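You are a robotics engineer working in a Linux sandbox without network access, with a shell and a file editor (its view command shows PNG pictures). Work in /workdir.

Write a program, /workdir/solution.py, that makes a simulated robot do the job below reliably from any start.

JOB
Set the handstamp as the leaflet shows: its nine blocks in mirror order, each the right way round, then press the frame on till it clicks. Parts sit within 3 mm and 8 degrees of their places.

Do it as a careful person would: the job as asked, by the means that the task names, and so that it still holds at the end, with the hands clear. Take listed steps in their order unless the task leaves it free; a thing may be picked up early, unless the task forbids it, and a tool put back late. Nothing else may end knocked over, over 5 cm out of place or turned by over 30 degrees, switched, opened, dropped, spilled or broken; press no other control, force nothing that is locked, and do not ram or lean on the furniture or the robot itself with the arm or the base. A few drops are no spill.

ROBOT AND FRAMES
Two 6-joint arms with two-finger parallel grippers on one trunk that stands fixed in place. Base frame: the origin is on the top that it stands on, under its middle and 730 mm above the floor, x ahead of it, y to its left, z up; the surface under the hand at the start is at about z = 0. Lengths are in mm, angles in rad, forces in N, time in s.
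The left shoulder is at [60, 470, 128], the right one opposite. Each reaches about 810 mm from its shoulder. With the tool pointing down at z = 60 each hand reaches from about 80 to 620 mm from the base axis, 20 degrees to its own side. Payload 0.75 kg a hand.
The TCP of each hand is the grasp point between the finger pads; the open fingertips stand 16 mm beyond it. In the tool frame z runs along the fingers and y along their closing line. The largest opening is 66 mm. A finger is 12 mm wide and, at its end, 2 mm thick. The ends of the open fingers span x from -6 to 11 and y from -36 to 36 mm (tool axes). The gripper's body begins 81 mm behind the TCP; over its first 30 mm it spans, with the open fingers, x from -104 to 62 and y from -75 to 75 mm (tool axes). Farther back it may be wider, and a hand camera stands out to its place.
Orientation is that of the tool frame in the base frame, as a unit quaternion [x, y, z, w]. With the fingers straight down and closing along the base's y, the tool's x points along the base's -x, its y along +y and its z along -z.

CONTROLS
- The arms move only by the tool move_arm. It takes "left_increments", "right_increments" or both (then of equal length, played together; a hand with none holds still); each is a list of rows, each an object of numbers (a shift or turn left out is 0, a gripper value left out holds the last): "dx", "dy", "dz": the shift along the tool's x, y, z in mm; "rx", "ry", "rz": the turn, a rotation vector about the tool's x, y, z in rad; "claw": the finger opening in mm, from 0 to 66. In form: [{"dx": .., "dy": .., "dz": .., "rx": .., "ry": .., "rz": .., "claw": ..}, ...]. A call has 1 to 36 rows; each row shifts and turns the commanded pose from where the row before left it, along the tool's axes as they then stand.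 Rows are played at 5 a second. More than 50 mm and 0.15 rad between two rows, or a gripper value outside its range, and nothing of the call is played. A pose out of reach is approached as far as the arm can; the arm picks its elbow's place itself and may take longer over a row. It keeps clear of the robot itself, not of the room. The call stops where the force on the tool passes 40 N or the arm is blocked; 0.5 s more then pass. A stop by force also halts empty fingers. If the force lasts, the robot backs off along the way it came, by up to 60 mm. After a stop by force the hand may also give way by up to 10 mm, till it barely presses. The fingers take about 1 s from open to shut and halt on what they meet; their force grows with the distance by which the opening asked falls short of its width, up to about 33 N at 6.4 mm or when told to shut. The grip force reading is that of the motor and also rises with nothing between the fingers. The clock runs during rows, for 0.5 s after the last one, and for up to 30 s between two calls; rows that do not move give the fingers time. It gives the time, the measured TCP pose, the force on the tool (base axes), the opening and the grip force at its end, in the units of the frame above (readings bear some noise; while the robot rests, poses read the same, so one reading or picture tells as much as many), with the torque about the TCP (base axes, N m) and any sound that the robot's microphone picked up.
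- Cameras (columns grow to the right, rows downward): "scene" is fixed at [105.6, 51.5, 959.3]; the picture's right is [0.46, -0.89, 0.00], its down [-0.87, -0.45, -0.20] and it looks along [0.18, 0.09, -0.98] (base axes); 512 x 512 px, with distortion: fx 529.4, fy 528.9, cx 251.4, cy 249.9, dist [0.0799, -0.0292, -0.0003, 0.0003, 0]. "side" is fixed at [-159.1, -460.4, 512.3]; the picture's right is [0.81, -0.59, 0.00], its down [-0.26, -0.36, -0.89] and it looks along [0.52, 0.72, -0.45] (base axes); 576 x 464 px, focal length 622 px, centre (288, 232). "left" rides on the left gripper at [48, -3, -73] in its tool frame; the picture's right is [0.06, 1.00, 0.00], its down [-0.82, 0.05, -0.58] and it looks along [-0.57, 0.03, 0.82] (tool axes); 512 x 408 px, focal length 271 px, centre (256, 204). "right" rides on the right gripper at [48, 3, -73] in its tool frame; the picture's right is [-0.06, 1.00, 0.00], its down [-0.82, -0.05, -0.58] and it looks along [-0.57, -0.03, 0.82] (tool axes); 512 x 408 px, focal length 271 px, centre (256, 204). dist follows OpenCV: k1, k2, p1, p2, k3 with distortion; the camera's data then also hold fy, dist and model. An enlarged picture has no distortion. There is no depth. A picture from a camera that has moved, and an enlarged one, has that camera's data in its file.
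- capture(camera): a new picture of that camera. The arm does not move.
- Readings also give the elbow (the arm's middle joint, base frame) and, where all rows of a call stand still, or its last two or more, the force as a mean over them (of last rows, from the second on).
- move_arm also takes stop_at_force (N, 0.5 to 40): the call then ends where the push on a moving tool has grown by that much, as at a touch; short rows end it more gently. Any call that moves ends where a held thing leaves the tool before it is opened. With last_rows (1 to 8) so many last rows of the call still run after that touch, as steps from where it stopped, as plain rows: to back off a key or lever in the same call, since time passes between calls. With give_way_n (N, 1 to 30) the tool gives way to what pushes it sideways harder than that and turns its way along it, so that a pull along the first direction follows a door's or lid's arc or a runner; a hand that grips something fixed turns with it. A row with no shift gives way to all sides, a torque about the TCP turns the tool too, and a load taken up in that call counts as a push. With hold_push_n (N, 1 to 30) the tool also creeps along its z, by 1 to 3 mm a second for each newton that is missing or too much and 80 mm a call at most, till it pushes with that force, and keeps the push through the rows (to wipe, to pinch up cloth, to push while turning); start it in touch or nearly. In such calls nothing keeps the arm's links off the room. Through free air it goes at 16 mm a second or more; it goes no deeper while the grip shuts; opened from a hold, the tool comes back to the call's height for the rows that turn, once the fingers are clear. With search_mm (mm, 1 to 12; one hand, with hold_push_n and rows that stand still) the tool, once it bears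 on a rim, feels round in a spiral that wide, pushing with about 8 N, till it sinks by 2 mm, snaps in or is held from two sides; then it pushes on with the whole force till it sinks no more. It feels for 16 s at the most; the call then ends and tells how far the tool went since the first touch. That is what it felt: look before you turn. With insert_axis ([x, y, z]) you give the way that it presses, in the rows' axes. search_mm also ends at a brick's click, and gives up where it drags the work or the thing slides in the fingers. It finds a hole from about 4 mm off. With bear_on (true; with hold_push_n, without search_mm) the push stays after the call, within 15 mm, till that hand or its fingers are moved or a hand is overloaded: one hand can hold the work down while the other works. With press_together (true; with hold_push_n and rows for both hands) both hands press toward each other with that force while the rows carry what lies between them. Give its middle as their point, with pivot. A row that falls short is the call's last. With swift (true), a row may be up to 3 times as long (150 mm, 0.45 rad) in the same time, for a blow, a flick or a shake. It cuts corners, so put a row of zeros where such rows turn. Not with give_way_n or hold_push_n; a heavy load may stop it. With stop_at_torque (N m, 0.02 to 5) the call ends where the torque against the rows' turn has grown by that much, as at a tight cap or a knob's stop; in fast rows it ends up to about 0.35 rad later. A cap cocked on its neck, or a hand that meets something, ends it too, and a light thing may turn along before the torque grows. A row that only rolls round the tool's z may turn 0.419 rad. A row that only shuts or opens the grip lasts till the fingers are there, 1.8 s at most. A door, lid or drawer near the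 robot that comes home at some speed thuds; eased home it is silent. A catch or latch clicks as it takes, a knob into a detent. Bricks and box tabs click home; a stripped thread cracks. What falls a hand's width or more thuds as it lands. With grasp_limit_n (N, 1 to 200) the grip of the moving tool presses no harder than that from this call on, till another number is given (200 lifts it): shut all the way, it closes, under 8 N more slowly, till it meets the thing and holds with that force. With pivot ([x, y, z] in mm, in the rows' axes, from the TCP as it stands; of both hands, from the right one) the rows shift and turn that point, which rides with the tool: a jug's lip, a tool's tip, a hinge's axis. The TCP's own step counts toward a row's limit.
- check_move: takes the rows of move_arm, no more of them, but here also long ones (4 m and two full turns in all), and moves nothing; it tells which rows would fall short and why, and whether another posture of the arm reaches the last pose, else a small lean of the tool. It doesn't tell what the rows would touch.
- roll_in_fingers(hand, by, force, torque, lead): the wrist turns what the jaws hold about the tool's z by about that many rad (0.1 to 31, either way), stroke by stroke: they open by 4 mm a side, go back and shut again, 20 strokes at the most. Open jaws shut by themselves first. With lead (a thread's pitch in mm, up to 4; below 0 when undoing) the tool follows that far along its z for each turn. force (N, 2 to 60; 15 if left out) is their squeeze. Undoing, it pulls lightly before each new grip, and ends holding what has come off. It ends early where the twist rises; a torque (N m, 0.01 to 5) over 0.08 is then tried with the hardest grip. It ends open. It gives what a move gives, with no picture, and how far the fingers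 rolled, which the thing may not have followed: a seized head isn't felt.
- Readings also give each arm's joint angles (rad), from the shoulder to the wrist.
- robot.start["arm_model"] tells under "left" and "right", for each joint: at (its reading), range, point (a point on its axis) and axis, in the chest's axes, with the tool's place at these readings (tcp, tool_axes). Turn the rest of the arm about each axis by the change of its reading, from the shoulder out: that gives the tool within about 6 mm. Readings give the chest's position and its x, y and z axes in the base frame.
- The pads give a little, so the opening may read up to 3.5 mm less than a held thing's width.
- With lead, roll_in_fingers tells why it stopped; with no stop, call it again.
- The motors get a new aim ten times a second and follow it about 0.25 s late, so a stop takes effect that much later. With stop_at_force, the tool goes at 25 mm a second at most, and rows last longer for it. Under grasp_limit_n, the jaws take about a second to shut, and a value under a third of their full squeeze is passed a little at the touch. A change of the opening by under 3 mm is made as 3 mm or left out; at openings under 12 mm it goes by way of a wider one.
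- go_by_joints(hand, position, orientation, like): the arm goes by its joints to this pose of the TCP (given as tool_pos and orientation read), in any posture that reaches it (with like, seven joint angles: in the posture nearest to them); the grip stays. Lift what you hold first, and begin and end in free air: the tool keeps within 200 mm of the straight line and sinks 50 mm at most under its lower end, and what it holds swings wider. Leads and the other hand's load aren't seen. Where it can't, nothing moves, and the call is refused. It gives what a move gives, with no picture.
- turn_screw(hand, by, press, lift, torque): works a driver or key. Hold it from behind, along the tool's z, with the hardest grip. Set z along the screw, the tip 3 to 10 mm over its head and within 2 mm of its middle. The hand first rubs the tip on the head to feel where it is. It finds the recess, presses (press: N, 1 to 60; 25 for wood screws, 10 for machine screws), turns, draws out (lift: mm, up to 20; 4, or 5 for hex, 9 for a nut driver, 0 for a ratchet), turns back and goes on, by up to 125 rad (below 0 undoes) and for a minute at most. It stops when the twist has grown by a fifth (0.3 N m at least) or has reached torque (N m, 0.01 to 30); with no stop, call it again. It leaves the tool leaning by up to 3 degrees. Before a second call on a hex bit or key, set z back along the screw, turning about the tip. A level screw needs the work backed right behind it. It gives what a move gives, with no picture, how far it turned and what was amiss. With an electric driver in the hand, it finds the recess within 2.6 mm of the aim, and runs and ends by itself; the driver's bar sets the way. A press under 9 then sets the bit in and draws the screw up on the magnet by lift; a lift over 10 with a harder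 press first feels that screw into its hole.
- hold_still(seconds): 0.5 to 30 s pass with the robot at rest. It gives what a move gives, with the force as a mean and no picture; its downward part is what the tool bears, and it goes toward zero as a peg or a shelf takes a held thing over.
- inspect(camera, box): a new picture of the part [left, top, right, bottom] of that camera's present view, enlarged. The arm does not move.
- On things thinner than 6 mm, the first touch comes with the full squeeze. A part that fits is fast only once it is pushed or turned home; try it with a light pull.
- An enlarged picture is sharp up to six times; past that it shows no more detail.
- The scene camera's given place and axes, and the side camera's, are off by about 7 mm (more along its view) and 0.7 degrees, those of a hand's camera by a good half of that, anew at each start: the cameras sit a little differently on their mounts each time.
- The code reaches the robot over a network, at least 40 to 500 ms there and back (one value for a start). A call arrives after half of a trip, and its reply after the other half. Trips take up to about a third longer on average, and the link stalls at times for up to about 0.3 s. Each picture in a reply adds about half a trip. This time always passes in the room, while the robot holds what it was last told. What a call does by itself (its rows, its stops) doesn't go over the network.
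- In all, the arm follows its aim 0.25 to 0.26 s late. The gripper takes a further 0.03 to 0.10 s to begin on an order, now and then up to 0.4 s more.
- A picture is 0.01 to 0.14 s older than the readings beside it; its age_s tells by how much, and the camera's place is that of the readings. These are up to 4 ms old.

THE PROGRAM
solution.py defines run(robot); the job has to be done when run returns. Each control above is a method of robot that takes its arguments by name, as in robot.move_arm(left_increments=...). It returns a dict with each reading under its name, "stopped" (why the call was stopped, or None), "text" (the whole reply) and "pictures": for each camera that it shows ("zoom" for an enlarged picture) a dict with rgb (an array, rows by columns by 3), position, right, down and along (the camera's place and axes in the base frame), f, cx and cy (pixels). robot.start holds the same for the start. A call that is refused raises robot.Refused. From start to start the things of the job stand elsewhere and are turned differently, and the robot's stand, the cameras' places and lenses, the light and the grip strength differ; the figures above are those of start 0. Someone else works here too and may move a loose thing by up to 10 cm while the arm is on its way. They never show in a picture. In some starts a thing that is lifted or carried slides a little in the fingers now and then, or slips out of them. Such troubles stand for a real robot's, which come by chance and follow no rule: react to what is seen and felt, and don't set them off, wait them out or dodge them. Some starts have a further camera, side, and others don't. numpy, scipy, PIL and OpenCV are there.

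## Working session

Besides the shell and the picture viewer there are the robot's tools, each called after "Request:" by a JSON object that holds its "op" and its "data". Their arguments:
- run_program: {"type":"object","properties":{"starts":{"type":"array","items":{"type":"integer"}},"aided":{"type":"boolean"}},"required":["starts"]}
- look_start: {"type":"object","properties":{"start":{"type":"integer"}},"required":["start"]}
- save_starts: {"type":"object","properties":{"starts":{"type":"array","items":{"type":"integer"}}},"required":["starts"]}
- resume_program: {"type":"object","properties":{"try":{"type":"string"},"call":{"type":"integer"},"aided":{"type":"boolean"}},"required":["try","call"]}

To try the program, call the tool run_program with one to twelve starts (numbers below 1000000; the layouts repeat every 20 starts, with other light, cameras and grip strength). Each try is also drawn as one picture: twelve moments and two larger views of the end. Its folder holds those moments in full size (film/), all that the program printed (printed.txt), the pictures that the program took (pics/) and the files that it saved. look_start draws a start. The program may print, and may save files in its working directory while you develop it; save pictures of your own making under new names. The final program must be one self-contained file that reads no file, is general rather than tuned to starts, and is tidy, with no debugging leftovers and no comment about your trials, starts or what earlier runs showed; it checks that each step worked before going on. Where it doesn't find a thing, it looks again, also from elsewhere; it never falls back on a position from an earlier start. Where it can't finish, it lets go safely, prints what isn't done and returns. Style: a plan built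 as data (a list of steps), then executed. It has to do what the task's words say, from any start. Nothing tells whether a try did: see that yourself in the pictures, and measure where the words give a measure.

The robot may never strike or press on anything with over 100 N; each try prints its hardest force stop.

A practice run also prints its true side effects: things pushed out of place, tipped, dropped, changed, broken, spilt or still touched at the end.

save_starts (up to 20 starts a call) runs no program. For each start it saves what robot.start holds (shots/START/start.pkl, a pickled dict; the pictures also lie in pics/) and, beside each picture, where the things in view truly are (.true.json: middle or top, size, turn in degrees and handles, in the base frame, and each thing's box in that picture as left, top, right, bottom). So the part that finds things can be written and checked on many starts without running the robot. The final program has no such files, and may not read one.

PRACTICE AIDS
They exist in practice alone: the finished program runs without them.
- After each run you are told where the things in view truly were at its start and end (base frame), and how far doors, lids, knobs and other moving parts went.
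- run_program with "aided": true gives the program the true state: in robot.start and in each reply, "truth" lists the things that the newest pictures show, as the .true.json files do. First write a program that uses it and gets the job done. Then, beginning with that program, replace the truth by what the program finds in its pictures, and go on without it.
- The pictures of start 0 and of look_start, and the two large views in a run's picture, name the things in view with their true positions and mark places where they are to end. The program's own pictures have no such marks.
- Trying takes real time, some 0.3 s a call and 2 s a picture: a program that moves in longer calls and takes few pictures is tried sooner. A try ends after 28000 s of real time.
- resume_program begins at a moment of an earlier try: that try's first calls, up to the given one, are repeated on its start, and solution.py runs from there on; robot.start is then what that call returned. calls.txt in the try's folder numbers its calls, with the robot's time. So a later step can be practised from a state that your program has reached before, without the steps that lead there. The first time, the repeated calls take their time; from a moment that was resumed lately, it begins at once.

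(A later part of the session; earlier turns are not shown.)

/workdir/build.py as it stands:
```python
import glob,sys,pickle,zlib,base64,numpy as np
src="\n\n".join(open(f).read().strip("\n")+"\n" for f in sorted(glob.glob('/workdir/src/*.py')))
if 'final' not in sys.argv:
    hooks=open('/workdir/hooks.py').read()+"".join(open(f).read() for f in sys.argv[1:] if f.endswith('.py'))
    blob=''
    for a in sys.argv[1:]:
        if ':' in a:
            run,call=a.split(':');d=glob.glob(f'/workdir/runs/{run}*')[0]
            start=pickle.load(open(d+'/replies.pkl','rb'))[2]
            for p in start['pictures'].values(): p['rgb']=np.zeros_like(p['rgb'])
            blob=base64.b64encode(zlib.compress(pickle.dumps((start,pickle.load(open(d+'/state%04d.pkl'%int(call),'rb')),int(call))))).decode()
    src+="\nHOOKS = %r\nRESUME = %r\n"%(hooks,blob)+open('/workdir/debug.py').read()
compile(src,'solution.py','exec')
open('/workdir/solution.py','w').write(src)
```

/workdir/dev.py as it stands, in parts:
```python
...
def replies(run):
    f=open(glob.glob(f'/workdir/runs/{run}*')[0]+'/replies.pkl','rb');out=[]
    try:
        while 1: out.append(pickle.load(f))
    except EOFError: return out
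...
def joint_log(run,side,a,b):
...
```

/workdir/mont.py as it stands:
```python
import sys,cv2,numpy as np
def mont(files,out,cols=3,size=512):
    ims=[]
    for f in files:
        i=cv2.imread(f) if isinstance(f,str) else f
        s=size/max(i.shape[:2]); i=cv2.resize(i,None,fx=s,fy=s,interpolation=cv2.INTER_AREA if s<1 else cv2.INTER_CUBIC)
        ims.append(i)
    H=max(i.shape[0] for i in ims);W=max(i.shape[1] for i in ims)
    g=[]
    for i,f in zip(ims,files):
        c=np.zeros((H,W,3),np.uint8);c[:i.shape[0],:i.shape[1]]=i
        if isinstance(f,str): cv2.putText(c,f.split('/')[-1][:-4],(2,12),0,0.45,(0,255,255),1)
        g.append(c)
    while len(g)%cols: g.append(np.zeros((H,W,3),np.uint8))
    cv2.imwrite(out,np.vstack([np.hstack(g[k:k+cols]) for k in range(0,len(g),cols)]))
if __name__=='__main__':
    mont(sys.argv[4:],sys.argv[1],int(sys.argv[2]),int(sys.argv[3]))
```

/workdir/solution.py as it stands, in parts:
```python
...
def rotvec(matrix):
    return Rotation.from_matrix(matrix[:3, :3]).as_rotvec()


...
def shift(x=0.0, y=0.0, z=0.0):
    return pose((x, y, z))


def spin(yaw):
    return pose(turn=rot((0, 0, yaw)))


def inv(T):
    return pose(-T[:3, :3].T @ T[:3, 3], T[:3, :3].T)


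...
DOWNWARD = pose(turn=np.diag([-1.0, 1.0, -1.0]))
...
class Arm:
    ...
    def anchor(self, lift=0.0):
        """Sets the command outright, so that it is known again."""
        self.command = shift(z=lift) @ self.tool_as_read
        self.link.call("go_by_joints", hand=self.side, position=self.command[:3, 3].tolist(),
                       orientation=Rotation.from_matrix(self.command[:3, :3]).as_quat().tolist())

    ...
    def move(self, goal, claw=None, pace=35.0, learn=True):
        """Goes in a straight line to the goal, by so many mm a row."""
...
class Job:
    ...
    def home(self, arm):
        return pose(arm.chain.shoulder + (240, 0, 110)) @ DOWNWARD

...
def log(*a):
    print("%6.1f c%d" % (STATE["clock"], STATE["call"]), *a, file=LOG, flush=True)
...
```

```bash
cd /workdir; cut -c1-230 runs/017_start4/log.txt | head -150
```

```text
   0.0 c0 > prepare
   6.1 c3   find_fingers (True, array([ 49.97,  -1.47, -70.96])) _fingers:1.00/0.00/114
  11.4 c6   find_fingers (True, array([ 46.36,   5.27, -70.62])) _fingers:1.00/0.00/114
  11.4 c21   survey H [168.14 -12.45 -90.82] seated  | A[155, 243, -76] 2[265, 213, 89] 3[208, 104, -26] T[175, 183, -126] 7[149, 111, -71] M[315, 179, -176] 8[150, -214, -86] N[145, -149, 19] I[218, -131, -46] 4[253, -203, 59] 6[
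  11.4 c21 > true_arms
  31.5 c27   sight_holder r [  0.12 175.84  60.03  -0.08  -0.24  -0.82] t_holder:0.71/0.00/574 t_holder:0.67/0.00/492 t_holder:0.81/0.00/541
  55.8 c35   sight_holder l [ 13.62 172.71  59.99  -0.05  -0.01  -0.82] t_holder:0.60/0.00/506 t_holder:0.60/0.00/472 t_holder:0.75/0.00/531
  55.8 c35 > set_block M
  55.8 c35   plan_block M left [12.  0.] True clear 24.4 
  55.8 c35 > pick l M 22.8 20
  62.4 c37   sight_block l M 25 d [-3.49 -5.73  2.54  0.53] tip [ 14.23 -12.1  106.    -0.07  -0.78   2.58] ht_block:0.87/0.88/165
  65.2 c39   sight_block l M 8 d [ 1.28  0.14 -0.8   0.01] tip [ 12.47 -18.44  36.1   -1.6   -0.1    2.88] ht_block:0.96/0.99/173
  73.1 c43 TRUTH letter m block [ 319.  185.   23. -173.    2.]
  73.1 c43   approach miss [-12.29  16.19  -7.92   1.59   1.41   2.46] 
  73.1 c44   sight_block l M 8 d [ 0.08  1.68 -0.58  1.39] tip [ 10.3  -19.63  22.94  -2.    -2.62   1.04] ht_block:0.98/1.00/163
  75.2 c45 TRUTH letter m block [ 319.  185.   23. -172.    0.]
  81.0 c48 TRUTH letter m block [ 320.  183.   23. -173.    2.]
  81.0 c48   approach miss [-9.93 14.28 -5.19  1.47  0.94  1.82] 
  81.0 c49   sight_block l M 8 d [-0.3   1.88  0.29 -0.69] tip [  8.99 -17.62  24.39  -1.46  -0.87   2.46] ht_block:0.97/1.00/147
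  83.0 c50 TRUTH letter m block [ 321.  182.   23. -174.    0.]
  88.7 c53 TRUTH letter m block [ 322.  180.   23. -173.    2.]
  88.7 c53   approach miss [-9.54 13.3  -5.89  1.55  1.17  1.08] 
  88.7 c54   sight_block l M 8 d [-1.73  3.96 -0.15  0.42] tip [ 10.11 -18.73  24.18  -1.63  -1.08   0.6 ] ht_block:0.97/1.00/164
  90.8 c55 TRUTH letter m block [ 324.  176.   23. -174.    0.]
  96.4 c58 TRUTH letter m block [ 325.  171.   23. -174.    2.]
  96.4 c58   approach miss [-8.98 10.   -6.88  1.39  1.09  0.45] 
  96.4 c59   sight_block l M 8 d [-2.2   8.68  0.11 -0.66] tip [ 10.58 -19.77  22.99  -1.74  -1.12   1.06] ht_block:0.96/1.00/162
  98.4 c60 TRUTH letter m block [ 325.  168.   23. -170.    0.]
 100.5 c61 TRUTH letter m block [ 326.  166.   23. -171.    1.]
 100.5 c61   approach miss [-6.02  8.31 -5.44  1.13  0.81  0.52] 
 100.5 c62   sight_block l M 8 d [-0.52  5.44 -0.24  2.64] tip [  5.7  -15.13  24.26  -0.67   0.43  -2.15] ht_block:1.00/1.00/143
 104.5 c64 TRUTH letter m block [ 327.  164.   23. -171.    2.]
 104.5 c64   approach miss [-4.73  6.89 -5.68  0.83  0.7   0.15] 
 104.5 c65   sight_block l M 8 d [-0.5   1.17  0.01 -0.15] tip [ 4.65 -9.81 23.87  1.26 -0.08  0.27] ht_block:1.00/1.00/154
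 107.5 c66 TRUTH letter m block [ 329.  157.   25. -171.   31.]
 107.5 c66   sink 17.6 [322.87 157.44  50.19] F [-0.8, -5.1, 19.8] 
 107.5 c66 SETBACK pick the fingers do not get down beside the part 
 107.5 c66 > let_go
 110.8 c67 TRUTH letter m block [ 327.  169.   23. -171.    0.]
 117.8 c68 > prepare
 117.8 c83   survey H [167.99 -12.62 -90.85] seated  | A[155, 243, -76] 2[265, 213, 89] 3[208, 104, -26] T[175, 183, -126] 7[149, 111, -71] M[323, 161, -171] 8[149, -214, -86] N[144, -149, 19] I[218, -131, -46] 4[253, -203, 59] 6[
 117.8 c83 > true_arms
 117.8 c83 > set_block M
 117.8 c83   plan_block M left [12.  0.] True clear 28.6 
 117.8 c83 > pick l M 22.8 20
 129.7 c85   sight_block l M 25 d [-4.2  -4.82  2.21 -1.34] tip [  3.26   6.79 105.36   0.12  -0.76   1.07] ht_block:0.82/0.91/165
 132.5 c87   sight_block l M 8 d [ 1.27 -0.54 -0.62 -0.28] tip [ 6.59 -5.01 34.08 -0.77 -0.22 -0.1 ] ht_block:0.97/0.99/195
 136.8 c89   approach miss [-3.85  3.72 -4.41  0.65  0.61  0.45] 
 136.8 c90   sight_block l M 8 d [ 0.33 -0.05 -0.19  0.11] tip [ 3.26 -4.34 25.73 -0.8  -0.4   0.33] ht_block:0.96/1.00/181
 141.1 c92   approach miss [-0.66  2.73 -2.47  0.66  0.25  0.55] 
 141.1 c93   sight_block l M 8 d [-0.07 -0.23 -0.05 -0.02] tip [ 0.37 -2.82 27.55 -0.63 -0.23  0.56] ht_block:0.96/0.99/193
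 145.1 c95   approach miss [-1.35  0.15 -1.38 -0.03  0.16  0.19] 
 145.1 c96   sight_block l M 8 d [-0.25  0.57  0.15 -0.02] tip [ 1.6  -0.85 28.48 -0.12 -0.17  0.21] ht_block:0.94/1.00/187
 149.2 c98   approach miss [-0.05  1.39  0.09  0.05 -0.01  0.22] 
 149.2 c99   sight_block l M 8 d [ 0.19 -0.26 -0.15 -0.07] tip [-0.34 -1.15 30.24 -0.02  0.01  0.29] ht_block:0.94/1.00/189
 152.2 c100   sink 18.1 [326.77 166.16  37.64] F [-0.2, -0.5, 1.8] 
 154.1 c101   grip 0 20 (13.9, 19.4) 
 156.5 c102 TRUTH letter m block [ 327.  169.   47. -171.    0.]
 156.5 c103   gauge l held [-0.92 -0.01 10.74 -0.12 -0.09 -0.04] gauge:0.93/0.99/129
 156.5 c103 > seat_block l M
 159.5 c104 TRUTH letter m block [ 326.  170.  120. -171.    0.]
 164.8 c105 TRUTH letter m block [184. -57. 110. -95.   2.]
 164.8 c106 SETBACK sight_pocket block M has moved in the fingers t_pocket:0.70/0.70/57
 166.8 c107 TRUTH letter m block [ 242.  -44.   99. -100.    2.]
 166.8 c109   gauge l True held [-0.74 -0.05 13.67 -0.18 -0.54 -0.15] gauge:0.92/0.99/126
 169.4 c110 TRUTH letter m block [ 249.  -32.   92. -105.    4.]
 171.6 c111 TRUTH letter m block [184. -54.  93. -94.   4.]
 171.6 c112   sight_pocket l 6 off [-20.58  13.46  20.09  -2.37   2.97  -4.44] H [ 78.16 171.3   58.41   1.72  -0.55  -0.7 ] t_pocket:0.99/0.99/80 t_pocket:0.99/0.00/158
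 173.1 c113 TRUTH letter m block [186. -46.  75. -95.   5.]
 174.3 c114 TRUTH letter m block [185. -41.  74. -96.   1.]
 175.6 c115 TRUTH letter m block [ 183.  -31.   74. -100.    3.]
 176.4 c116   approach 20 miss [ 14.84  44.71 -24.48   6.99   1.28  -8.94] 
 176.4 c117 SETBACK sight_pocket block M has moved in the fingers t_pocket:0.30/0.30/24
 179.2 c118 TRUTH letter m block [ 198.   14.   73. -110.   12.]
 181.3 c119 TRUTH letter m block [ 252.   55.   25. -122.   25.]
 181.3 c121   gauge l True held [-4.17 -0.04  8.66 -0.32  7.91  0.48] gauge:0.96/1.00/129
 181.3 c121 SETBACK seat_block the part sits badly in the fingers 
 181.3 c121 > let_go
 181.3 c121   free_spot l M [280.51 155.73 -90.85] 
 181.3 c121 > put_down l
 185.4 c122 TRUTH letter m block [ 276.   91.   72. -134.   38.]
 185.4 c122 TRUTH retaining frame [317.  30.  15. -79.   0.]
 188.7 c123 TRUTH letter m block [327. 176.  99. -99.  13.]
 188.7 c124   gauge l held [-4.33 -0.08  8.94 -0.16  8.49  0.87] gauge:0.93/1.00/124
 191.9 c125 TRUTH letter m block [318. 190.  25. -98.  12.]
 194.1 c126 TRUTH letter m block [320. 190.  25. -98.  12.]
 196.1 c127 TRUTH letter m block [317. 190.  25. -98.  12.]
 198.3 c128 TRUTH letter m block [314. 191.  25. -98.  12.]
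 199.5 c129 TRUTH letter m block [312. 191.  24. -95.  11.]
 199.5 c129 STOPPED move_arm stopped in row 3 (left hand): the force on the tool passed its limit at 54 N (the readings are from after the stop); the commanded pose is now the measured one
 199.5 c129 KEY stops so far 1, the hardest at 54 N
 199.5 c129 KEY stopped in row 3 (left hand) the force on the tool passed its limit at 54 N (the readings are from after the stop); the commanded pose is now the measured one
 200.3 c130 TRUTH letter m block [310. 195.  26. -95.  12.]
 200.3 c130 KEY stops so far 1, the hardest at 54 N
 200.3 c130   approach miss [28.43 34.61 -9.36 11.93  2.2  -5.44] 
 201.7 c131 TRUTH letter m block [291. 153.  24. -91.  11.]
 201.7 c131 STOPPED move_arm stopped in row 4 (left hand): the force on the tool passed its limit at 51 N (the readings are from after the stop); the commanded pose is now the measured one
 201.7 c131 KEY stops so far 2, the hardest at 54 N
 201.7 c131 KEY stopped in row 4 (left hand) the force on the tool passed its limit at 51 N (the readings are from after the stop); the commanded pose is now the measured one
 202.6 c132 TRUTH letter m block [289. 157.  26. -91.  12.]
 202.6 c132 KEY stops so far 2, the hardest at 54 N
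 202.6 c132   sink 3 [291.53 150.96  36.13] F [-1.8, 3.2, -1.5] 
 203.7 c133 TRUTH letter m block [283. 147.  24. -90.  10.]
 203.7 c133 STOPPED move_arm stopped in row 3 (left hand): the force on the tool passed its limit at 55 N (the readings are from after the stop); the commanded pose is now the measured one
 203.7 c133 KEY stops so far 3, the hardest at 55 N
 203.7 c133 KEY stopped in row 3 (left hand) the force on the tool passed its limit at 55 N (the readings are from after the stop); the commanded pose is now the measured one
 204.6 c134 TRUTH letter m block [281. 150.  25. -90.  11.]
 204.6 c134 KEY stops so far 3, the hardest at 55 N
 204.6 c134   sink 3 [283.99 144.27  35.43] F [-0.3, 1.6, -1.3] 
 205.8 c135 TRUTH letter m block [279. 145.  24. -90.  10.]
 205.8 c135 STOPPED move_arm stopped in row 3 (left hand): the force on the tool passed its limit at 59 N (the readings are from after the stop); the commanded pose is now the measured one
 205.8 c135 KEY stops so far 4, the hardest at 59 N
 205.8 c135 KEY stopped in row 3 (left hand) the force on the tool passed its limit at 59 N (the readings are from after the stop); the commanded pose is now the measured one
 206.7 c136 TRUTH letter m block [277. 149.  25. -90.  11.]
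 206.7 c136 KEY stops so far 4, the hardest at 59 N
 206.7 c136   sink 3 [279.46 142.96  35.63] F [-1.8, 2.4, -2.1] 
 208.0 c137 TRUTH letter m block [276. 143.  24. -90.  10.]
 208.0 c137 STOPPED move_arm stopped in row 3 (left hand): the force on the tool passed its limit at 58 N (the readings are from after the stop); the commanded pose is now the measured one
 208.0 c137 KEY stops so far 5, the hardest at 59 N
 208.0 c137 KEY stopped in row 3 (left hand) the force on the tool passed its limit at 58 N (the readings are from after the stop); the commanded pose is now the measured one
 208.8 c138 TRUTH letter m block [274. 147.  26. -90.  12.]
 208.8 c138 KEY stops so far 5, the hardest at 59 N
 208.8 c138   sink 3 [276.73 141.49  36.03] F [-0.8, 2.9, -0.8] 
 209.9 c139 TRUTH letter m block [274. 142.  24. -90.  10.]
 209.9 c139 STOPPED move_arm stopped in row 3 (left hand): the force on the tool passed its limit at 64 N (the readings are from after the stop); the commanded pose is now the measured one
 209.9 c139 KEY stops so far 6, the hardest at 64 N
 209.9 c139 KEY stopped in row 3 (left hand) the force on the tool passed its limit at 64 N (the readings are from after the stop); the commanded pose is now the measured one
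 210.8 c140 TRUTH letter m block [272. 147.  25. -90.  12.]
 210.8 c140 KEY stops so far 6, the hardest at 64 N
 210.8 c140   sink 3 [274.73 140.79  35.45] F [-1.1, 2.9, -0.9] 
 211.8 c141 TRUTH letter m block [272. 143.  24. -89.  10.]
 211.8 c141 STOPPED move_arm stopped in row 3 (left hand): the force on the tool passed its limit at 47 N (the readings are from after the stop); the commanded pose is now the measured one
 211.8 c141 KEY stops so far 7, the hardest at 64 N
 211.8 c141 KEY stopped in row 3 (left hand) the force on the tool passed its limit at 47 N (the readings are from after the stop); the commanded pose is now the measured one
 212.7 c142 TRUTH letter m block [270. 147.  25. -90.  12.]
 212.7 c142 KEY stops so far 7, the hardest at 64 N
 212.7 c142   sink 3 [272.75 141.01  35.44] F [-1.4, 2.3, -0.4] 
 213.8 c143 TRUTH letter m block [271. 143.  24. -90.  11.]
 213.8 c143 STOPPED move_arm stopped in row 3 (left hand): the force on the tool passed its limit at 46 N (the readings are from after the stop); the commanded pose is now the measured one
 213.8 c143 KEY stops so far 8, the hardest at 64 N
 213.8 c143 KEY stopped in row 3 (left hand) the force on the tool passed its limit at 46 N (the readings are from after the stop); the commanded pose is now the measured one
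 214.6 c144 TRUTH letter m block [269. 148.  25. -90.  12.]
 214.6 c144 KEY stops so far 8, the hardest at 64 N
 214.6 c144   sink 3 [271.83 141.8   35.62] F [-2.1, 2.7, -1.8] 
 215.8 c145 TRUTH letter m block [270. 143.  24. -89.  11.]
 215.8 c145 STOPPED move_arm stopped in row 3 (left hand): the force on the tool passed its limit at 62 N (the readings are from after the stop); the commanded pose is now the measured one
 215.8 c145 KEY stops so far 9, the hardest at 64 N
 215.8 c145 KEY stopped in row 3 (left hand) the force on the tool passed its limit at 62 N (the readings are from after the stop); the commanded pose is now the measured one
 216.7 c146 TRUTH letter m block [268. 148.  25. -89.  12.]
 216.7 c146 KEY stops so far 9, the hardest at 64 N
```

View /workdir/runs/017_start4/film.png

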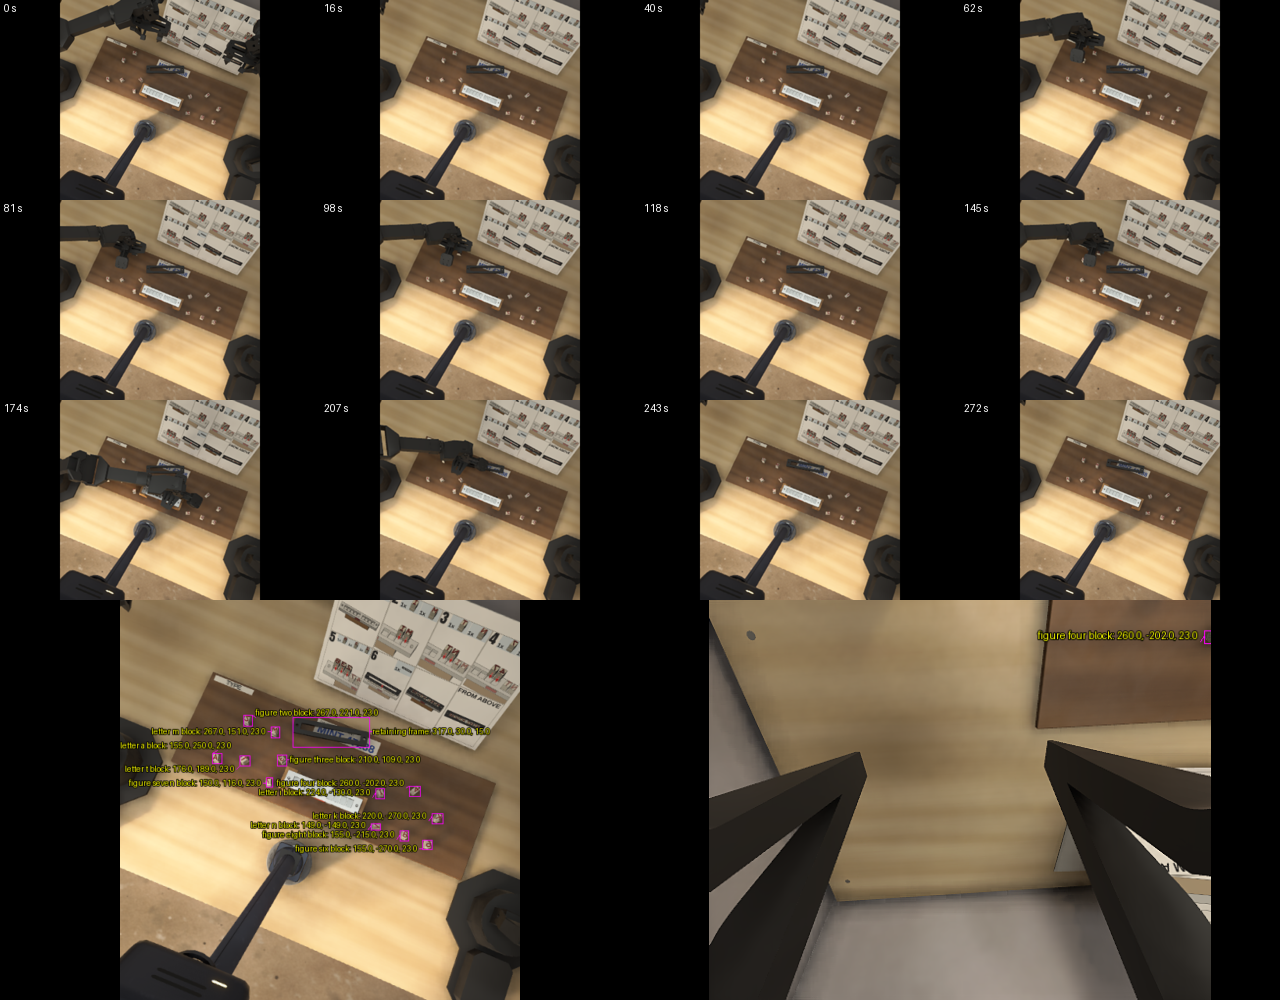

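```bash
cd /workdir; cat > t1.py <<'E'
from dev import *
R=replies('017')
for i in list(range(28,46))+list(range(103,117)):
    n,kw,r=R[i]
    if n=='inspect': continue
    t=r['text'].split('\n')
    extra=[l for l in t if not l.startswith(('left','right','chest','clock','truth'))]
    print(i,n,len(kw.get('left_increments',[])),r['clock'],r['left_tool_pos'],[x[:200] for x in extra][:4])
joint_log('017','left',28,46)
joint_log('017','left',84,117)
E
python3 t1.py | cut -c1-260
```

```text
28 move_arm 0 39.6 [295.2, 469.7, 240.8] []
29 move_arm 0 41.9 [295.1, 469.7, 240.9] []
30 move_arm 29 47.9 [171.8, -5.0, 133.5] []
32 move_arm 12 52.9 [178.1, -5.0, 133.0] []
34 move_arm 12 55.8 [175.0, -6.9, 130.6] []
36 move_arm 28 62.4 [303.0, 199.2, 134.8] []
38 move_arm 10 65.2 [304.3, 205.5, 64.2] []
40 move_arm 6 67.3 [311.8, 204.5, 65.1] []
41 move_arm 6 69.2 [311.9, 203.2, 64.1] []
42 move_arm 6 71.0 [314.3, 201.7, 62.6] []
43 move_arm 7 73.1 [305.8, 204.9, 50.2] []
45 move_arm 6 75.2 [315.1, 195.8, 63.1] []
104 move_arm 11 159.5 [326.8, 171.3, 136.3] []
105 move_arm 27 164.8 [187.7, -58.4, 126.7] []
107 move_arm 6 166.8 [244.7, -45.4, 115.5] []
110 move_arm 6 169.4 [252.3, -34.5, 108.4] []
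111 move_arm 10 171.6 [187.4, -56.2, 109.0] []
113 move_arm 6 173.1 [189.2, -48.8, 90.8] []
114 move_arm 6 174.3 [189.0, -43.0, 90.1] []
115 move_arm 6 175.6 [187.5, -30.5, 84.9] []
116 move_arm 7 176.4 [187.5, -30.4, 84.9] []
30 47.9 29 q [1339.5  481.5 1200.3    0.4 1469.2 1328.3] c-q [  4.9  24.2 -56.3   0.4  16.1   1.3] [171.8  -5.  133.5]
32 52.9 12 q [1328.1  500.5 1170.7   -2.3 1496.5  530.9] c-q [  6.1  27.  -57.8  -4.4  16.1   1.8] [178.1  -5.  133. ]
34 55.8 12 q [1339.1  514.7 1155.4  -12.1 1508.7 -171.6] c-q [  3.3  29.7 -67.1   0.3  23.  -67.3] [175.   -6.9 130.6]
36 62.4 28 q [  848.6    73.5  1796.6   -16.9  1292.5 -2161. ] c-q [  0.7  38.3 -85.    4.9  13.7 -61.7] [303.  199.2 134.8]
38 65.2 10 q [  842.3   164.2  1932.7   -34.8  1080.8 -2151.6] c-q [  3.1  64.7 -87.3   4.9  20.2 -60.9] [304.3 205.5  64.2]
40 67.3 6 q [  824.1   178.3  1908.9   -24.8  1088.3 -2182.2] c-q [  6.2  63.6 -97.4  -1.4  20.7 -55. ] [311.8 204.5  65.1]
41 69.2 6 q [  826.9   183.   1906.1   -26.1  1086.6 -2191.5] c-q [   4.4   67.9 -103.4   -0.8   23.6  -50.2] [311.9 203.2  64.1]
42 71.0 6 q [  826.    193.4  1896.9   -28.4  1085.6 -2186.8] c-q [   5.4   66.4 -103.1    1.5   24.5  -59.4] [314.3 201.7  62.6]
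43 73.1 7 q [  832.    200.2  1935.5   -18.   1055.3 -2177.5] c-q [  8.3  83.5 -79.4   0.   15.2 -64.1] [305.8 204.9  50.2]
45 75.2 6 q [  845.1   193.1  1895.5   -50.4  1064.7 -2141.8] c-q [  0.6  33.  -97.8   3.1  21.7 -64.6] [315.1 195.8  63.1]
46 77.0 6 q [  839.9   207.6  1888.    -49.2  1064.7 -2143.5] c-q [  4.8  61.6 -99.5   2.7  22.9 -62.4] [317.5 195.8  59.6]
84 129.7 32 q [  864.6   197.1  1633.1   -10.1  1323.1 -2119.1] c-q [   7.7   67.5 -106.9   -0.    24.4  -54.4] [324.2 163.4 134. ]
86 132.5 10 q [  861.7   259.   1801.7   -23.9  1109.8 -2140.8] c-q [  3.3  62.4 -95.    0.8  30.  -55.7] [319.4 174.3  62.1]
88 134.7 6 q [  843.6   264.   1774.8   -27.8  1103.4 -2164.1] c-q [   7.8   64.6 -107.2    0.3   29.2  -51.1] [331.9 172.   67.2]
89 136.8 7 q [  853.5   280.1  1801.8   -18.6  1090.7 -2141.9] c-q [  6.9  63.8 -94.4  -0.1  27.9 -62.7] [322.6 174.1  53.6]
91 139.0 6 q [  843.1   258.8  1773.6   -27.8  1113.7 -2162.5] c-q [   7.2   33.  -107.1    2.7   27.2  -53.4] [331.2 173.2  69.6]
92 141.1 7 q [  850.5   282.7  1791.1   -21.3  1095.  -2139.9] c-q [  8.7  60.7 -90.1   5.8  23.1 -66.1] [325.6 173.2  55.4]
94 143.1 6 q [  846.    262.7  1771.9   -29.3  1115.  -2155.2] c-q [   4.9   32.  -105.9    4.3   30.3  -61.5] [330.6 172.5  68.5]
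95 145.1 7 q [  853.2   279.2  1792.4   -15.6  1087.2 -2146.4] c-q [  5.8  62.4 -93.2   0.2  28.9 -62.3] [324.9 170.8  56.4]
97 147.2 6 q [  843.9   265.   1769.2   -24.4  1125.5 -2160.4] c-q [   5.4   30.7 -103.5    0.6   22.   -59.5] [329.7 173.5  68.3]
98 149.2 7 q [  849.9   276.3  1790.6   -17.9  1089.  -2148.5] c-q [  8.1  65.2 -94.6   2.6  27.8 -62.1] [326.5 171.6  58. ]
100 152.2 11 q [  850.    313.   1810.2   -17.4  1037.5 -2149.2] c-q [  8.6  59.5 -92.4   1.9  26.2 -61.5] [326.7 171.1  38.1]
101 154.1 4 q [  850.2   312.6  1812.4   -17.5  1034.  -2149.1] c-q [  8.4  59.9 -94.6   2.   29.7 -61.6] [326.6 171.1  37.7]
102 156.5 9 q [  850.8   275.8  1779.8   -18.7  1104.4 -2149. ] c-q [   6.3   27.4 -105.1    3.4   27.5  -60.9] [326.8 171.   61.1]
104 159.5 11 q [  851.1   184.7  1642.6   -18.8  1330.6 -2152.3] c-q [   6.5   33.3 -105.     2.8   24.5  -58.9] [326.8 171.3 136.3]
105 164.8 27 q [1337.5  754.3  748.5  -10.4 1661.4 -331.6] c-q [  34.9  166.4 -326.     4.8  139.6   54.6] [187.7 -58.4 126.7]
107 166.8 6 q [1231.8  780.4  737.9  -14.  1650.6 -521.3] c-q [  39.   137.7 -272.4    6.2  122.5   55.9] [244.7 -45.4 115.5]
110 169.4 6 q [1211.7  780.3  763.   -13.7 1665.1 -626.6] c-q [  35.8   94.7 -238.8    2.5  106.    53.7] [252.3 -34.5 108.4]
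111 171.6 10 q [1335.6  778.2  764.5   -6.4 1656.2 -323.6] c-q [  44.6  155.1 -344.8    4.6  153.    53. ] [187.4 -56.2 109. ]
113 173.1 6 q [1337.7  775.1  832.6  -29.5 1622.3 -330.5] c-q [  51.8  132.3 -333.4   -9.5  126.9   69.4] [189.2 -48.8  90.8]
114 174.3 6 q [1336.8  745.2  889.9  -32.8 1594.9 -350.7] c-q [  57.3  171.4 -400.1  -10.   163.6   94.1] [189.  -43.   90.1]
115 175.6 6 q [1338.   712.5  968.8  -42.9 1575.4 -400.5] c-q [  60.6  212.8 -487.5   -2.8  192.   148.5] [187.5 -30.5  84.9]
116 176.4 7 q [1338.3  712.3  969.1  -43.9 1575.5 -399.9] c-q [  73.7  117.9 -333.8    7.5   64.3  161.2] [187.5 -30.4  84.9]
```

```bash
cd /workdir; cat > t1.py <<'E'
from dev import *
R=replies('017')
for i in (1,2,30,34,105):
    n,kw,r=R[i]
    print(i,n,[l[:150] for l in r['text'].split('\n') if not l.startswith('truth')][:14])
joint_log('017','left',1,34)
joint_log('017','right',1,34)
print(R[1][1],R[2][1].keys())
for w in R[34][1]['left_increments']: print(w)
E
python3 t1.py | cut -c1-900; cat runs/017_start4/calls.txt | head -12 | cut -c1-200
```

```text
1 go_by_joints ['clock: 1.1', 'left_tool_pos: [337.9, 110.8, 242.4]', 'left_orientation: [-0.001, 1.0, 0.007, -0.003]', 'left_ft_force: [-1.5, 0.7, 1.1]', 'left_ft_torque: [-0.01, -0.02, -0.01]', 'left_grip_width: 66.0', 'left_finger_force: 0.0', 'left_joint angles: [0.915, 0.365, 0.0, 1.023, -0.002, 1.772, 0.915]', 'left_elbow: [158.8, 341.0, 386.9]', 'right_tool_pos: [350.6, -228.8, 245.6]', 'right_orientation: [-0.001, 1.0, -0.004, -0.003]', 'right_ft_force: [-0.9, -0.5, -1.1]', 'right_ft_torque: [0.01, -0.01, -0.01]', 'right_grip_width: 66.0']
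2 move_arm ['clock: 6.1', 'left_tool_pos: [298.1, 469.9, 240.5]', 'left_orientation: [0.001, 1.0, -0.001, 0.003]', 'left_ft_force: [3.0, 0.8, 1.5]', 'left_ft_torque: [0.02, -0.11, -0.01]', 'left_grip_width: 36.0', 'left_finger_force: 0.0', 'left_joint angles: [-0.002, -0.401, 0.0, 1.93, 0.002, 1.609, -0.003]', 'left_elbow: [-2.0, 470.0, 427.0]', 'right_tool_pos: [350.7, -228.7, 245.8]', 'right_orientation: [-0.001, 1.0, -0.003, -0.003]', 'right_ft_force: [-0.7, 0.4, -0.7]', 'right_ft_torque: [0.02, -0.05, 0.02]', 'right_grip_width: 66.0']
30 move_arm ['clock: 47.9', 'left_tool_pos: [171.8, -5.0, 133.5]', 'left_orientation: [0.005, 1.0, 0.004, -0.001]', 'left_ft_force: [-1.4, 5.5, -1.4]', 'left_ft_torque: [-0.05, -0.05, 0.0]', 'left_grip_width: 66.0', 'left_finger_force: 0.1', 'left_joint angles: [1.34, 0.482, 0.0, 1.201, 0.0, 1.47, 1.328]', 'left_elbow: [104.0, 282.9, 366.0]', "left hand out of reach, approached as far as the arm can: row 27 (row 27: the arm would meet the robot's body; short by 9.0 mm and 0.0 rad)", 'right_tool_pos: [291.7, -474.9, 237.8]', 'right_orientation: [-0.025, 0.999, -0.009, -0.02]', 'right_ft_force: [-1.8, 0.7, -0.7]', 'right_ft_torque: [-0.03, -0.01, -0.01]']
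34 move_arm ['clock: 55.8', 'left_tool_pos: [175.0, -6.9, 130.6]', 'left_orientation: [0.686, 0.728, 0.015, -0.012]', 'left_ft_force: [-1.4, 6.2, -1.6]', 'left_ft_torque: [0.0, -0.01, -0.01]', 'left_grip_width: 66.0', 'left_finger_force: 0.0', 'left_joint angles: [1.339, 0.515, 0.0, 1.155, -0.012, 1.508, -0.171]', 'left_elbow: [106.0, 275.9, 360.0]', "left hand out of reach, approached as far as the arm can: row 10 (row 10: the arm would meet the robot's body; short by 1.0 mm and 0.07 rad)", 'right_tool_pos: [292.1, -475.0, 238.1]', 'right_orientation: [-0.024, 0.999, -0.008, -0.02]', 'right_ft_force: [-1.0, 0.4, -1.0]', 'right_ft_torque: [0.0, -0.02, 0.0]']
105 move_arm ['clock: 164.8', 'left_tool_pos: [187.7, -58.4, 126.7]', 'left_orientation: [0.74, 0.672, 0.01, -0.007]', 'left_ft_force: [-1.3, 9.0, -2.6]', 'left_ft_torque: [-0.11, -0.05, -0.01]', 'left_grip_width: 13.9', 'left_finger_force: 18.9', 'left_joint angles: [1.337, 0.754, 0.0, 0.749, -0.01, 1.662, -0.332]', 'left_elbow: [118.1, 228.1, 305.9]', "left hand out of reach, approached as far as the arm can: row 23 (row 23: the arm would meet the robot's body; short by 4.0 mm and 0.017 rad)", 'right_tool_pos: [293.2, -474.8, 236.9]', 'right_orientation: [-0.025, 0.999, -0.007, -0.023]', 'right_ft_force: [-1.1, 0.0, 0.3]', 'right_ft_torque: [-0.04, 0.02, -0.03]']
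2 6.1 21 q [  -1.1 -401.8 1930.1    2.2 1608.9   -3.4] c-q [  1.2 -22.4   2.6  -2.3   2.2   2.7] [298.1 469.9 240.5]
30 47.9 29 q [1339.5  481.5 1200.3    0.4 1469.2 1328.3] c-q [  4.9  24.2 -56.3   0.4  16.1   1.3] [171.8  -5.  133.5]
32 52.9 12 q [1328.1  500.5 1170.7   -2.3 1496.5  530.9] c-q [  6.1  27.  -57.8  -4.4  16.1   1.8] [178.1  -5.  133. ]
34 55.8 12 q [1339.1  514.7 1155.4  -12.1 1508.7 -171.6] c-q [  3.3  29.7 -67.1   0.3  23.  -67.3] [175.   -6.9 130.6]
5 11.4 17 q [   2.  -404.1 1936.2    1.3 1608.1    2.2] c-q [ -2.4 -20.5  -3.2  -1.2   2.9  -3.2] [ 296.9 -469.1  239.2]
22 23.1 29 q [1332.6  415.7 1312.3    3.3 1418.8 1345.7] c-q [ -1.1  -2.4 -18.8  -2.3   9.2  -0.9] [170.6 -12.1 131.7]
24 28.2 11 q [1312.9  453.9 1257.1  -14.1 1469.4 2065.4] c-q [  1.   -5.4 -12.9   4.3   4.3  -3.5] [183.8 -12.  130. ]
26 31.5 12 q [1321.6  452.3 1279.3  -10.6 1446.5 2846.8] c-q [ -2.3 -36.4  -6.1   0.2   4.8   2.7] [178.9 -11.7 124.2]
28 39.6 36 q [ 219.2 -422.5 1998.8  -19.9 1605.8  334.7] c-q [ -8.1   6.  -16.3   1.    2.8  -5.8] [ 278.8 -425.2  224.9]
29 41.9 8 q [  -3.9 -394.4 1937.5  -19.9 1641.1  -56.8] c-q [ -1.    5.9 -16.3   4.1   2.2   2. ] [ 291.1 -474.7  236.7]
{'hand': 'left', 'position': [337.3, 110.9, 244.3], 'orientation': [0.0, 0.9999830004334876, 0.004999915002167439, -0.002999949001300463]} dict_keys(['left_increments'])
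{'dx': 3.8, 'dy': 2.7, 'dz': 2.5, 'rx': -0.0066322511575784525, 'ry': 0.007504915783575617, 'rz': 0.004014257279586958, 'claw': 66.0}
{'dx': -0.6, 'dy': -0.9, 'dz': 1.0, 'rx': -0.0029670597283903604, 'ry': 0.0013962634015954637, 'rz': 0.0645771823237902}
{'dx': -0.3, 'dy': -0.5, 'dz': -0.3, 'rx': -0.0006981317007977319, 'ry': -0.00034906585039886593, 'rz': 0.07417649320975901}
{'dx': -0.5, 'dy': -0.7, 'dz': -0.3, 'rx': -0.0008726646259971648, 'ry': -0.0005235987755982988, 'rz': 0.09145525280450287}
{'dx': -0.6, 'dy': -0.8, 'dz': -0.3, 'rx': -0.0008726646259971648, 'ry': -0.0005235987755982988, 'rz': 0.1064650843716541}
{'dx': -0.7, 'dy': -0.7, 'dz': -0.4, 'rx': -0.0012217304763960308, 'ry': -0.00034906585039886593, 'rz': 0.11257373675363426}
{'dx': -0.7, 'dy': -0.6, 'dz': -0.4, 'rx': -0.0010471975511965976, 'ry': -0.00017453292519943296, 'rz': 0.1064650843716541}
{'dx': -0.7, 'dy': -0.5, 'dz': -0.3, 'rx': -0.0008726646259971648, 'ry': -0.00017453292519943296, 'rz': 0.09128071987930345}
{'dx': -0.6, 'dy': -0.3, 'dz': -0.3, 'rx': -0.0006981317007977319, 'ry': 0.0, 'rz': 0.07417649320975901}
{'dx': -0.5, 'dy': -0.2, 'dz': -0.2, 'rx': -0.0006981317007977319, 'ry': 0.00017453292519943296, 'rz': 0.06283185307179587}
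{'dx': -0.0, 'dy': 0.0, 'dz': 0.0, 'rx': 0.0, 'ry': -0.0, 'rz': 0.0}
{'dx': 0.1, 'dy': 0.6, 'dz': 0.0, 'rx': 0.006283185307179586, 'ry': -0.0015707963267948964, 'rz': -0.008028514559173916}
1 1.1 s go_by_joints
2 6.1 s move_arm
3 6.2 s inspect
4 7.3 s go_by_joints
5 11.4 s move_arm
6 11.5 s inspect
7 11.9 s inspect
8 12.9 s inspect
9 13.4 s inspect
10 13.6 s inspect
11 13.8 s inspect
12 14.0 s inspect
```

```bash
cd /workdir; cat > probe.py <<'E'
import re
def probe(robot):
    job = Job(robot)
    for arm in job.arms:
        arm.anchor(); arm.move(job.home(arm), claw=24)
    def ask(arm, poses):
        rows, last = [], arm.command
        for T in poses:
            step = inv(last) @ T; last = T
            rows.append(dict(zip(("dx", "dy", "dz", "rx", "ry", "rz"), np.r_[step[:3, 3], rotvec(step)].tolist())))
        return robot.check_move(**{f"{arm.side}_increments": rows})
    first = True
    for arm in job.arms:
        for yaw in (0, 90, -90, 45, -45, 135, -135, 175, -175):
            for z in (135, 80, 40):
                out = []
                for y in (150, 100, 50, 0, -50, -90):
                    y = y if arm.side == "left" else -y
                    T = lambda x, f=1: shift(x, y, z) @ spin(np.radians(yaw) * f) @ DOWNWARD
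                    r = ask(arm, [shift(300, 200 * np.sign(arm.chain.shoulder[1]), 135) @ spin(np.radians(yaw) / 2) @ DOWNWARD, T(210), T(60)])
                    if first: log({k: v for k, v in r.items() if k != "pictures"}); first = False
                    m = re.findall(r"row (\d+): ([^;]*); short by ([\d.]+) mm", r["text"])
                    out.append("%d:" % y + ",".join("%s%s%.0f" % (a, "B" if "body" in b else "[" + b[:25] + "]", float(c) + 60 * (a == "3")) for a, b, c in m))
                log(arm.side, yaw, z, " ".join(out))
_probe = probe
run = probe
E
python3 build.py probe.py; grep -n "_run = run" solution.py
```

```text
1560:_run = run
```

Request:
{"op": "run_program", "data": {"starts": [4], "aided": true}}

```text
start 4: the program ran to its end; ended at 48 s after 328 calls; force stops 0; side effects: none; picture: runs/018_start4/film.png
truly, at the start (base frame, mm): letter m block middle [319.0, 187.0, 23.0], turned -174.0 degrees; letter i block middle [224.0, -130.0, 23.0], turned 134.0 degrees; letter n block middle [149.0, -149.0, 23.0], turned -159.0 degrees; letter t block middle [176.0, 189.0, 23.0], turned -123.0 degrees; figure four block middle [260.0, -202.0, 23.0], turned 62.0 degrees; figure seven block middle [150.0, 116.0, 23.0], turned -69.0 degrees; figure two block middle [267.0, 221.0, 23.0], turned 89.0 degrees; figure three block middle [210.0, 109.0, 23.0], turned -26.0 degrees; figure eight block middle [155.0, -215.0, 23.0], turned -87.0 degrees; retaining frame middle [302.0, 24.0, 15.0], turned -68.0 degrees; letter k block middle [220.0, -270.0, 23.0], turned -96.0 degrees; handstamp leaflet middle [514.0, -96.0, 133.0], turned -93.0 degrees; type board middle [230.0, -10.0, 27.0], turned -90.0 degrees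; type holder middle [170.0, -10.0, 40.0], turned -90.0 degrees; figure six block middle [155.0, -270.0, 23.0], turned -83.0 degrees; letter a block middle [155.0, 250.0, 23.0], turned -76.0 degrees
truly, at the end (base frame, mm): letter m block middle [319.0, 187.0, 23.0], turned -174.0 degrees; letter i block middle [224.0, -130.0, 23.0], turned 134.0 degrees; letter n block middle [149.0, -149.0, 23.0], turned -159.0 degrees; letter t block middle [176.0, 189.0, 23.0], turned -123.0 degrees; figure four block middle [260.0, -202.0, 23.0], turned 62.0 degrees; figure seven block middle [150.0, 116.0, 23.0], turned -69.0 degrees; figure two block middle [267.0, 221.0, 23.0], turned 89.0 degrees; figure three block middle [210.0, 109.0, 23.0], turned -26.0 degrees; figure eight block middle [155.0, -215.0, 23.0], turned -87.0 degrees; retaining frame middle [302.0, 24.0, 15.0], turned -68.0 degrees; letter k block middle [220.0, -270.0, 23.0], turned -96.0 degrees; figure six block middle [155.0, -270.0, 23.0], turned -83.0 degrees; letter a block middle [155.0, 250.0, 23.0], turned -76.0 degrees
```

```bash
cd /workdir; cut -c1-700 runs/018_start4/log.txt | sed 's/^ *[0-9.]* c[0-9]* //'
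```

```text
{'stopped': None, 'text': "left hand would fall short: row 3 (row 3: the arm would meet the robot's body; short by 75.0 mm and 0.0 rad; no clear posture reaches the last pose from here; it does with the tool turned by [-0.367, 0.367, 0.0] rad about the base axes)", 'left hand would fall short': "row 3 (row 3: the arm would meet the robot's body; short by 75.0 mm and 0.0 rad; no clear posture reaches the last pose from here; it does with the tool turned by [-0.367, 0.367, 0.0] rad about the base axes)", 'truth': [{'name': 'letter m block', 'centre': [319.0, 187.0, 23.0], 'size': [12.0, 19.0, 26.0], 'yaw': -174.0, 'tilt': 0, 'foot_top_z': [10.0, 37.0]}, {'name': 'letter i block', 'ce
left 0 135 150:3B135 100:3B146 50:3B159 0:3B170 -50:3B182 -90:2[the arm is stretched]13
left 0 80 150:3B135 100:3B146 50:3B159 0:3B170 -50:3B182 -90:3B191
left 0 40 150:3B135 100:3B147 50:3B159 0:3B170 -50:3B182 -90:3B191
left 90 135 150:3B134 100:3B145 50:3B158 0:3B170 -50:3B182 -90:2[the arm is stretched]12
left 90 80 150:3B134 100:3B145 50:3B158 0:3B170 -50:3B182 -90:3B191
left 90 40 150:3B134 100:3B145 50:3B158 0:3B170 -50:3B182 -90:3B191
left -90 135 150:3B134 100:3B145 50:3B158 0:3B170 -50:3B182 -90:2[the arm is stretched]12
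left -90 80 150:3B134 100:3B145 50:3B158 0:3B170 -50:3B182 -90:3B191
left -90 40 150:3B134 100:3B145 50:3B158 0:3B170 -50:3B182 -90:3B191
left 45 135 150:3B135 100:3B147 50:3B159 0:3B170 -50:3B182 -90:2[the arm is stretched]12
left 45 80 150:3B135 100:3B147 50:3B159 0:3B170 -50:3B182 -90:3B191
left 45 40 150:3B135 100:3B147 50:3B159 0:3B170 -50:3B182 -90:3B191
left -45 135 150:3B135 100:3B147 50:3B159 0:3B170 -50:3B182 -90:2[the arm is stretched]12
left -45 80 150:3B135 100:3B147 50:3B159 0:3B170 -50:3B182 -90:3B191
left -45 40 150:3B135 100:3B147 50:3B159 0:3B170 -50:3B182 -90:3B191
left 135 135 150:2[joint 6 at its end (1 is ]30 100:2[joint 6 at its end (1 is ]43 50:2[joint 6 at its end (1 is ]59 0:2[joint 6 at its end (1 is ]79 -50:2[joint 6 at its end (1 is ]100 -90:2[joint 6 at its end (1 is ]120
left 135 80 150:2[joint 6 at its end (1 is ]34 100:2[joint 6 at its end (1 is ]46 50:2[joint 6 at its end (1 is ]62 0:2[joint 6 at its end (1 is ]81 -50:2[joint 6 at its end (1 is ]101 -90:2[joint 6 at its end (1 is ]121
left 135 40 150:2[joint 6 at its end (1 is ]40 100:2[joint 6 at its end (1 is ]52 50:2[joint 6 at its end (1 is ]67 0:2[joint 6 at its end (1 is ]85 -50:2[joint 6 at its end (1 is ]105 -90:2[joint 6 at its end (1 is ]125
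left -135 135 150:3B136 100:3B148 50:3B159 0:3B171 -50:3B183 -90:2[the arm is stretched]11
left -135 80 150:3B136 100:3B148 50:3B159 0:3B171 -50:3B183 -90:3B193
left -135 40 150:3B136 100:3B148 50:3B159 0:3B171 -50:3B183 -90:3B193
left 175 135 150:2[joint 6 at its end (1 is ]65 100:2[joint 6 at its end (1 is ]86 50:2[joint 6 at its end (1 is ]114 0:2[joint 6 at its end (1 is ]144 -50:2[joint 6 at its end (1 is ]178 -90:2[joint 6 at its end (1 is ]205
left 175 80 150:2[joint 6 at its end (1 is ]73 100:2[joint 6 at its end (1 is ]93 50:2[joint 6 at its end (1 is ]119 0:2[joint 6 at its end (1 is ]149 -50:2[joint 6 at its end (1 is ]181 -90:2[joint 6 at its end (1 is ]207
left 175 40 150:2[joint 6 at its end (1 is ]87 100:2[joint 6 at its end (1 is ]105 50:2[joint 6 at its end (1 is ]129 0:2[joint 6 at its end (1 is ]157 -50:2[joint 6 at its end (1 is ]189 -90:2[joint 6 at its end (1 is ]214
left -175 135 150:3B136 100:3B147 50:3B160 0:3B171 -50:3B184 -90:2[the arm is stretched]13
left -175 80 150:3B136 100:3B147 50:3B160 0:3B171 -50:3B184 -90:3B192
left -175 40 150:3B136 100:3B147 50:3B160 0:3B171 -50:3B184 -90:3B192
right 0 135 -150:3B135 -100:3B146 -50:3B158 0:3B170 50:3B181 90:2[the arm is stretched]11
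right 0 80 -150:3B135 -100:3B146 -50:3B158 0:3B170 50:3B181 90:3B191
right 0 40 -150:3B135 -100:3B147 -50:3B158 0:3B170 50:3B181 90:3B191
right 90 135 -150:3B134 -100:3B145 -50:3B158 0:3B170 50:3B181 90:2[the arm is stretched]11
right 90 80 -150:3B134 -100:3B145 -50:3B158 0:3B170 50:3B181 90:3B191
right 90 40 -150:3B134 -100:3B145 -50:3B158 0:3B170 50:3B181 90:3B191
right -90 135 -150:3B134 -100:3B145 -50:3B158 0:3B170 50:3B181 90:2[the arm is stretched]11
right -90 80 -150:3B134 -100:3B145 -50:3B158 0:3B170 50:3B181 90:3B191
right -90 40 -150:3B134 -100:3B145 -50:3B158 0:3B170 50:3B181 90:3B191
right 45 135 -150:3B135 -100:3B147 -50:3B159 0:3B170 50:3B182 90:2[the arm is stretched]11
right 45 80 -150:3B135 -100:3B147 -50:3B159 0:3B170 50:3B182 90:3B191
right 45 40 -150:3B135 -100:3B147 -50:3B159 0:3B170 50:3B182 90:3B191
right -45 135 -150:3B135 -100:3B147 -50:3B159 0:3B170 50:3B182 90:2[the arm is stretched]11
right -45 80 -150:3B135 -100:3B147 -50:3B159 0:3B170 50:3B182 90:3B191
right -45 40 -150:3B135 -100:3B147 -50:3B159 0:3B170 50:3B182 90:3B191
right 135 135 -150:3B136 -100:3B149 -50:3B161 0:3B172 50:3B184 90:2[the arm is stretched]14
right 135 80 -150:3B136 -100:3B149 -50:3B161 0:3B172 50:3B184 90:3B194
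right 135 40 -150:3B136 -100:3B149 -50:3B161 0:3B172 50:3B184 90:3B194
right -135 135 -150:2[joint 6 at its end (1 is ]30 -100:2[joint 6 at its end (1 is ]43 -50:2[joint 6 at its end (1 is ]60 0:2[joint 6 at its end (1 is ]80 50:2[joint 6 at its end (1 is ]102 90:2[joint 6 at its end (1 is ]119
right -135 80 -150:2[joint 6 at its end (1 is ]34 -100:2[joint 6 at its end (1 is ]46 -50:2[joint 6 at its end (1 is ]63 0:2[joint 6 at its end (1 is ]83 50:2[joint 6 at its end (1 is ]104 90:2[joint 6 at its end (1 is ]121
right -135 40 -150:2[joint 6 at its end (1 is ]40 -100:2[joint 6 at its end (1 is ]52 -50:2[joint 6 at its end (1 is ]68 0:2[joint 6 at its end (1 is ]87 50:2[joint 6 at its end (1 is ]107 90:2[joint 6 at its end (1 is ]125
right 175 135 -150:3B136 -100:3B149 -50:3B160 0:3B171 50:3B184 90:2[the arm is stretched]12
right 175 80 -150:3B136 -100:3B149 -50:3B160 0:3B171 50:3B184 90:3B192
right 175 40 -150:3B136 -100:3B149 -50:3B160 0:3B171 50:3B184 90:3B192
right -175 135 -150:2[joint 6 at its end (1 is ]65 -100:2[joint 6 at its end (1 is ]86 -50:2[joint 6 at its end (1 is ]114 0:2[joint 6 at its end (1 is ]145 50:2[joint 6 at its end (1 is ]179 90:2[joint 6 at its end (1 is ]206
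right -175 80 -150:2[joint 6 at its end (1 is ]73 -100:2[joint 6 at its end (1 is ]92 -50:2[joint 6 at its end (1 is ]119 0:2[joint 6 at its end (1 is ]150 50:2[joint 6 at its end (1 is ]182 90:2[joint 6 at its end (1 is ]209
right -175 40 -150:2[joint 6 at its end (1 is ]87 -100:2[joint 6 at its end (1 is ]104 -50:2[joint 6 at its end (1 is ]128 0:2[joint 6 at its end (1 is ]157 50:2[joint 6 at its end (1 is ]189 90:2[joint 6 at its end (1 is ]216
END real 67
```

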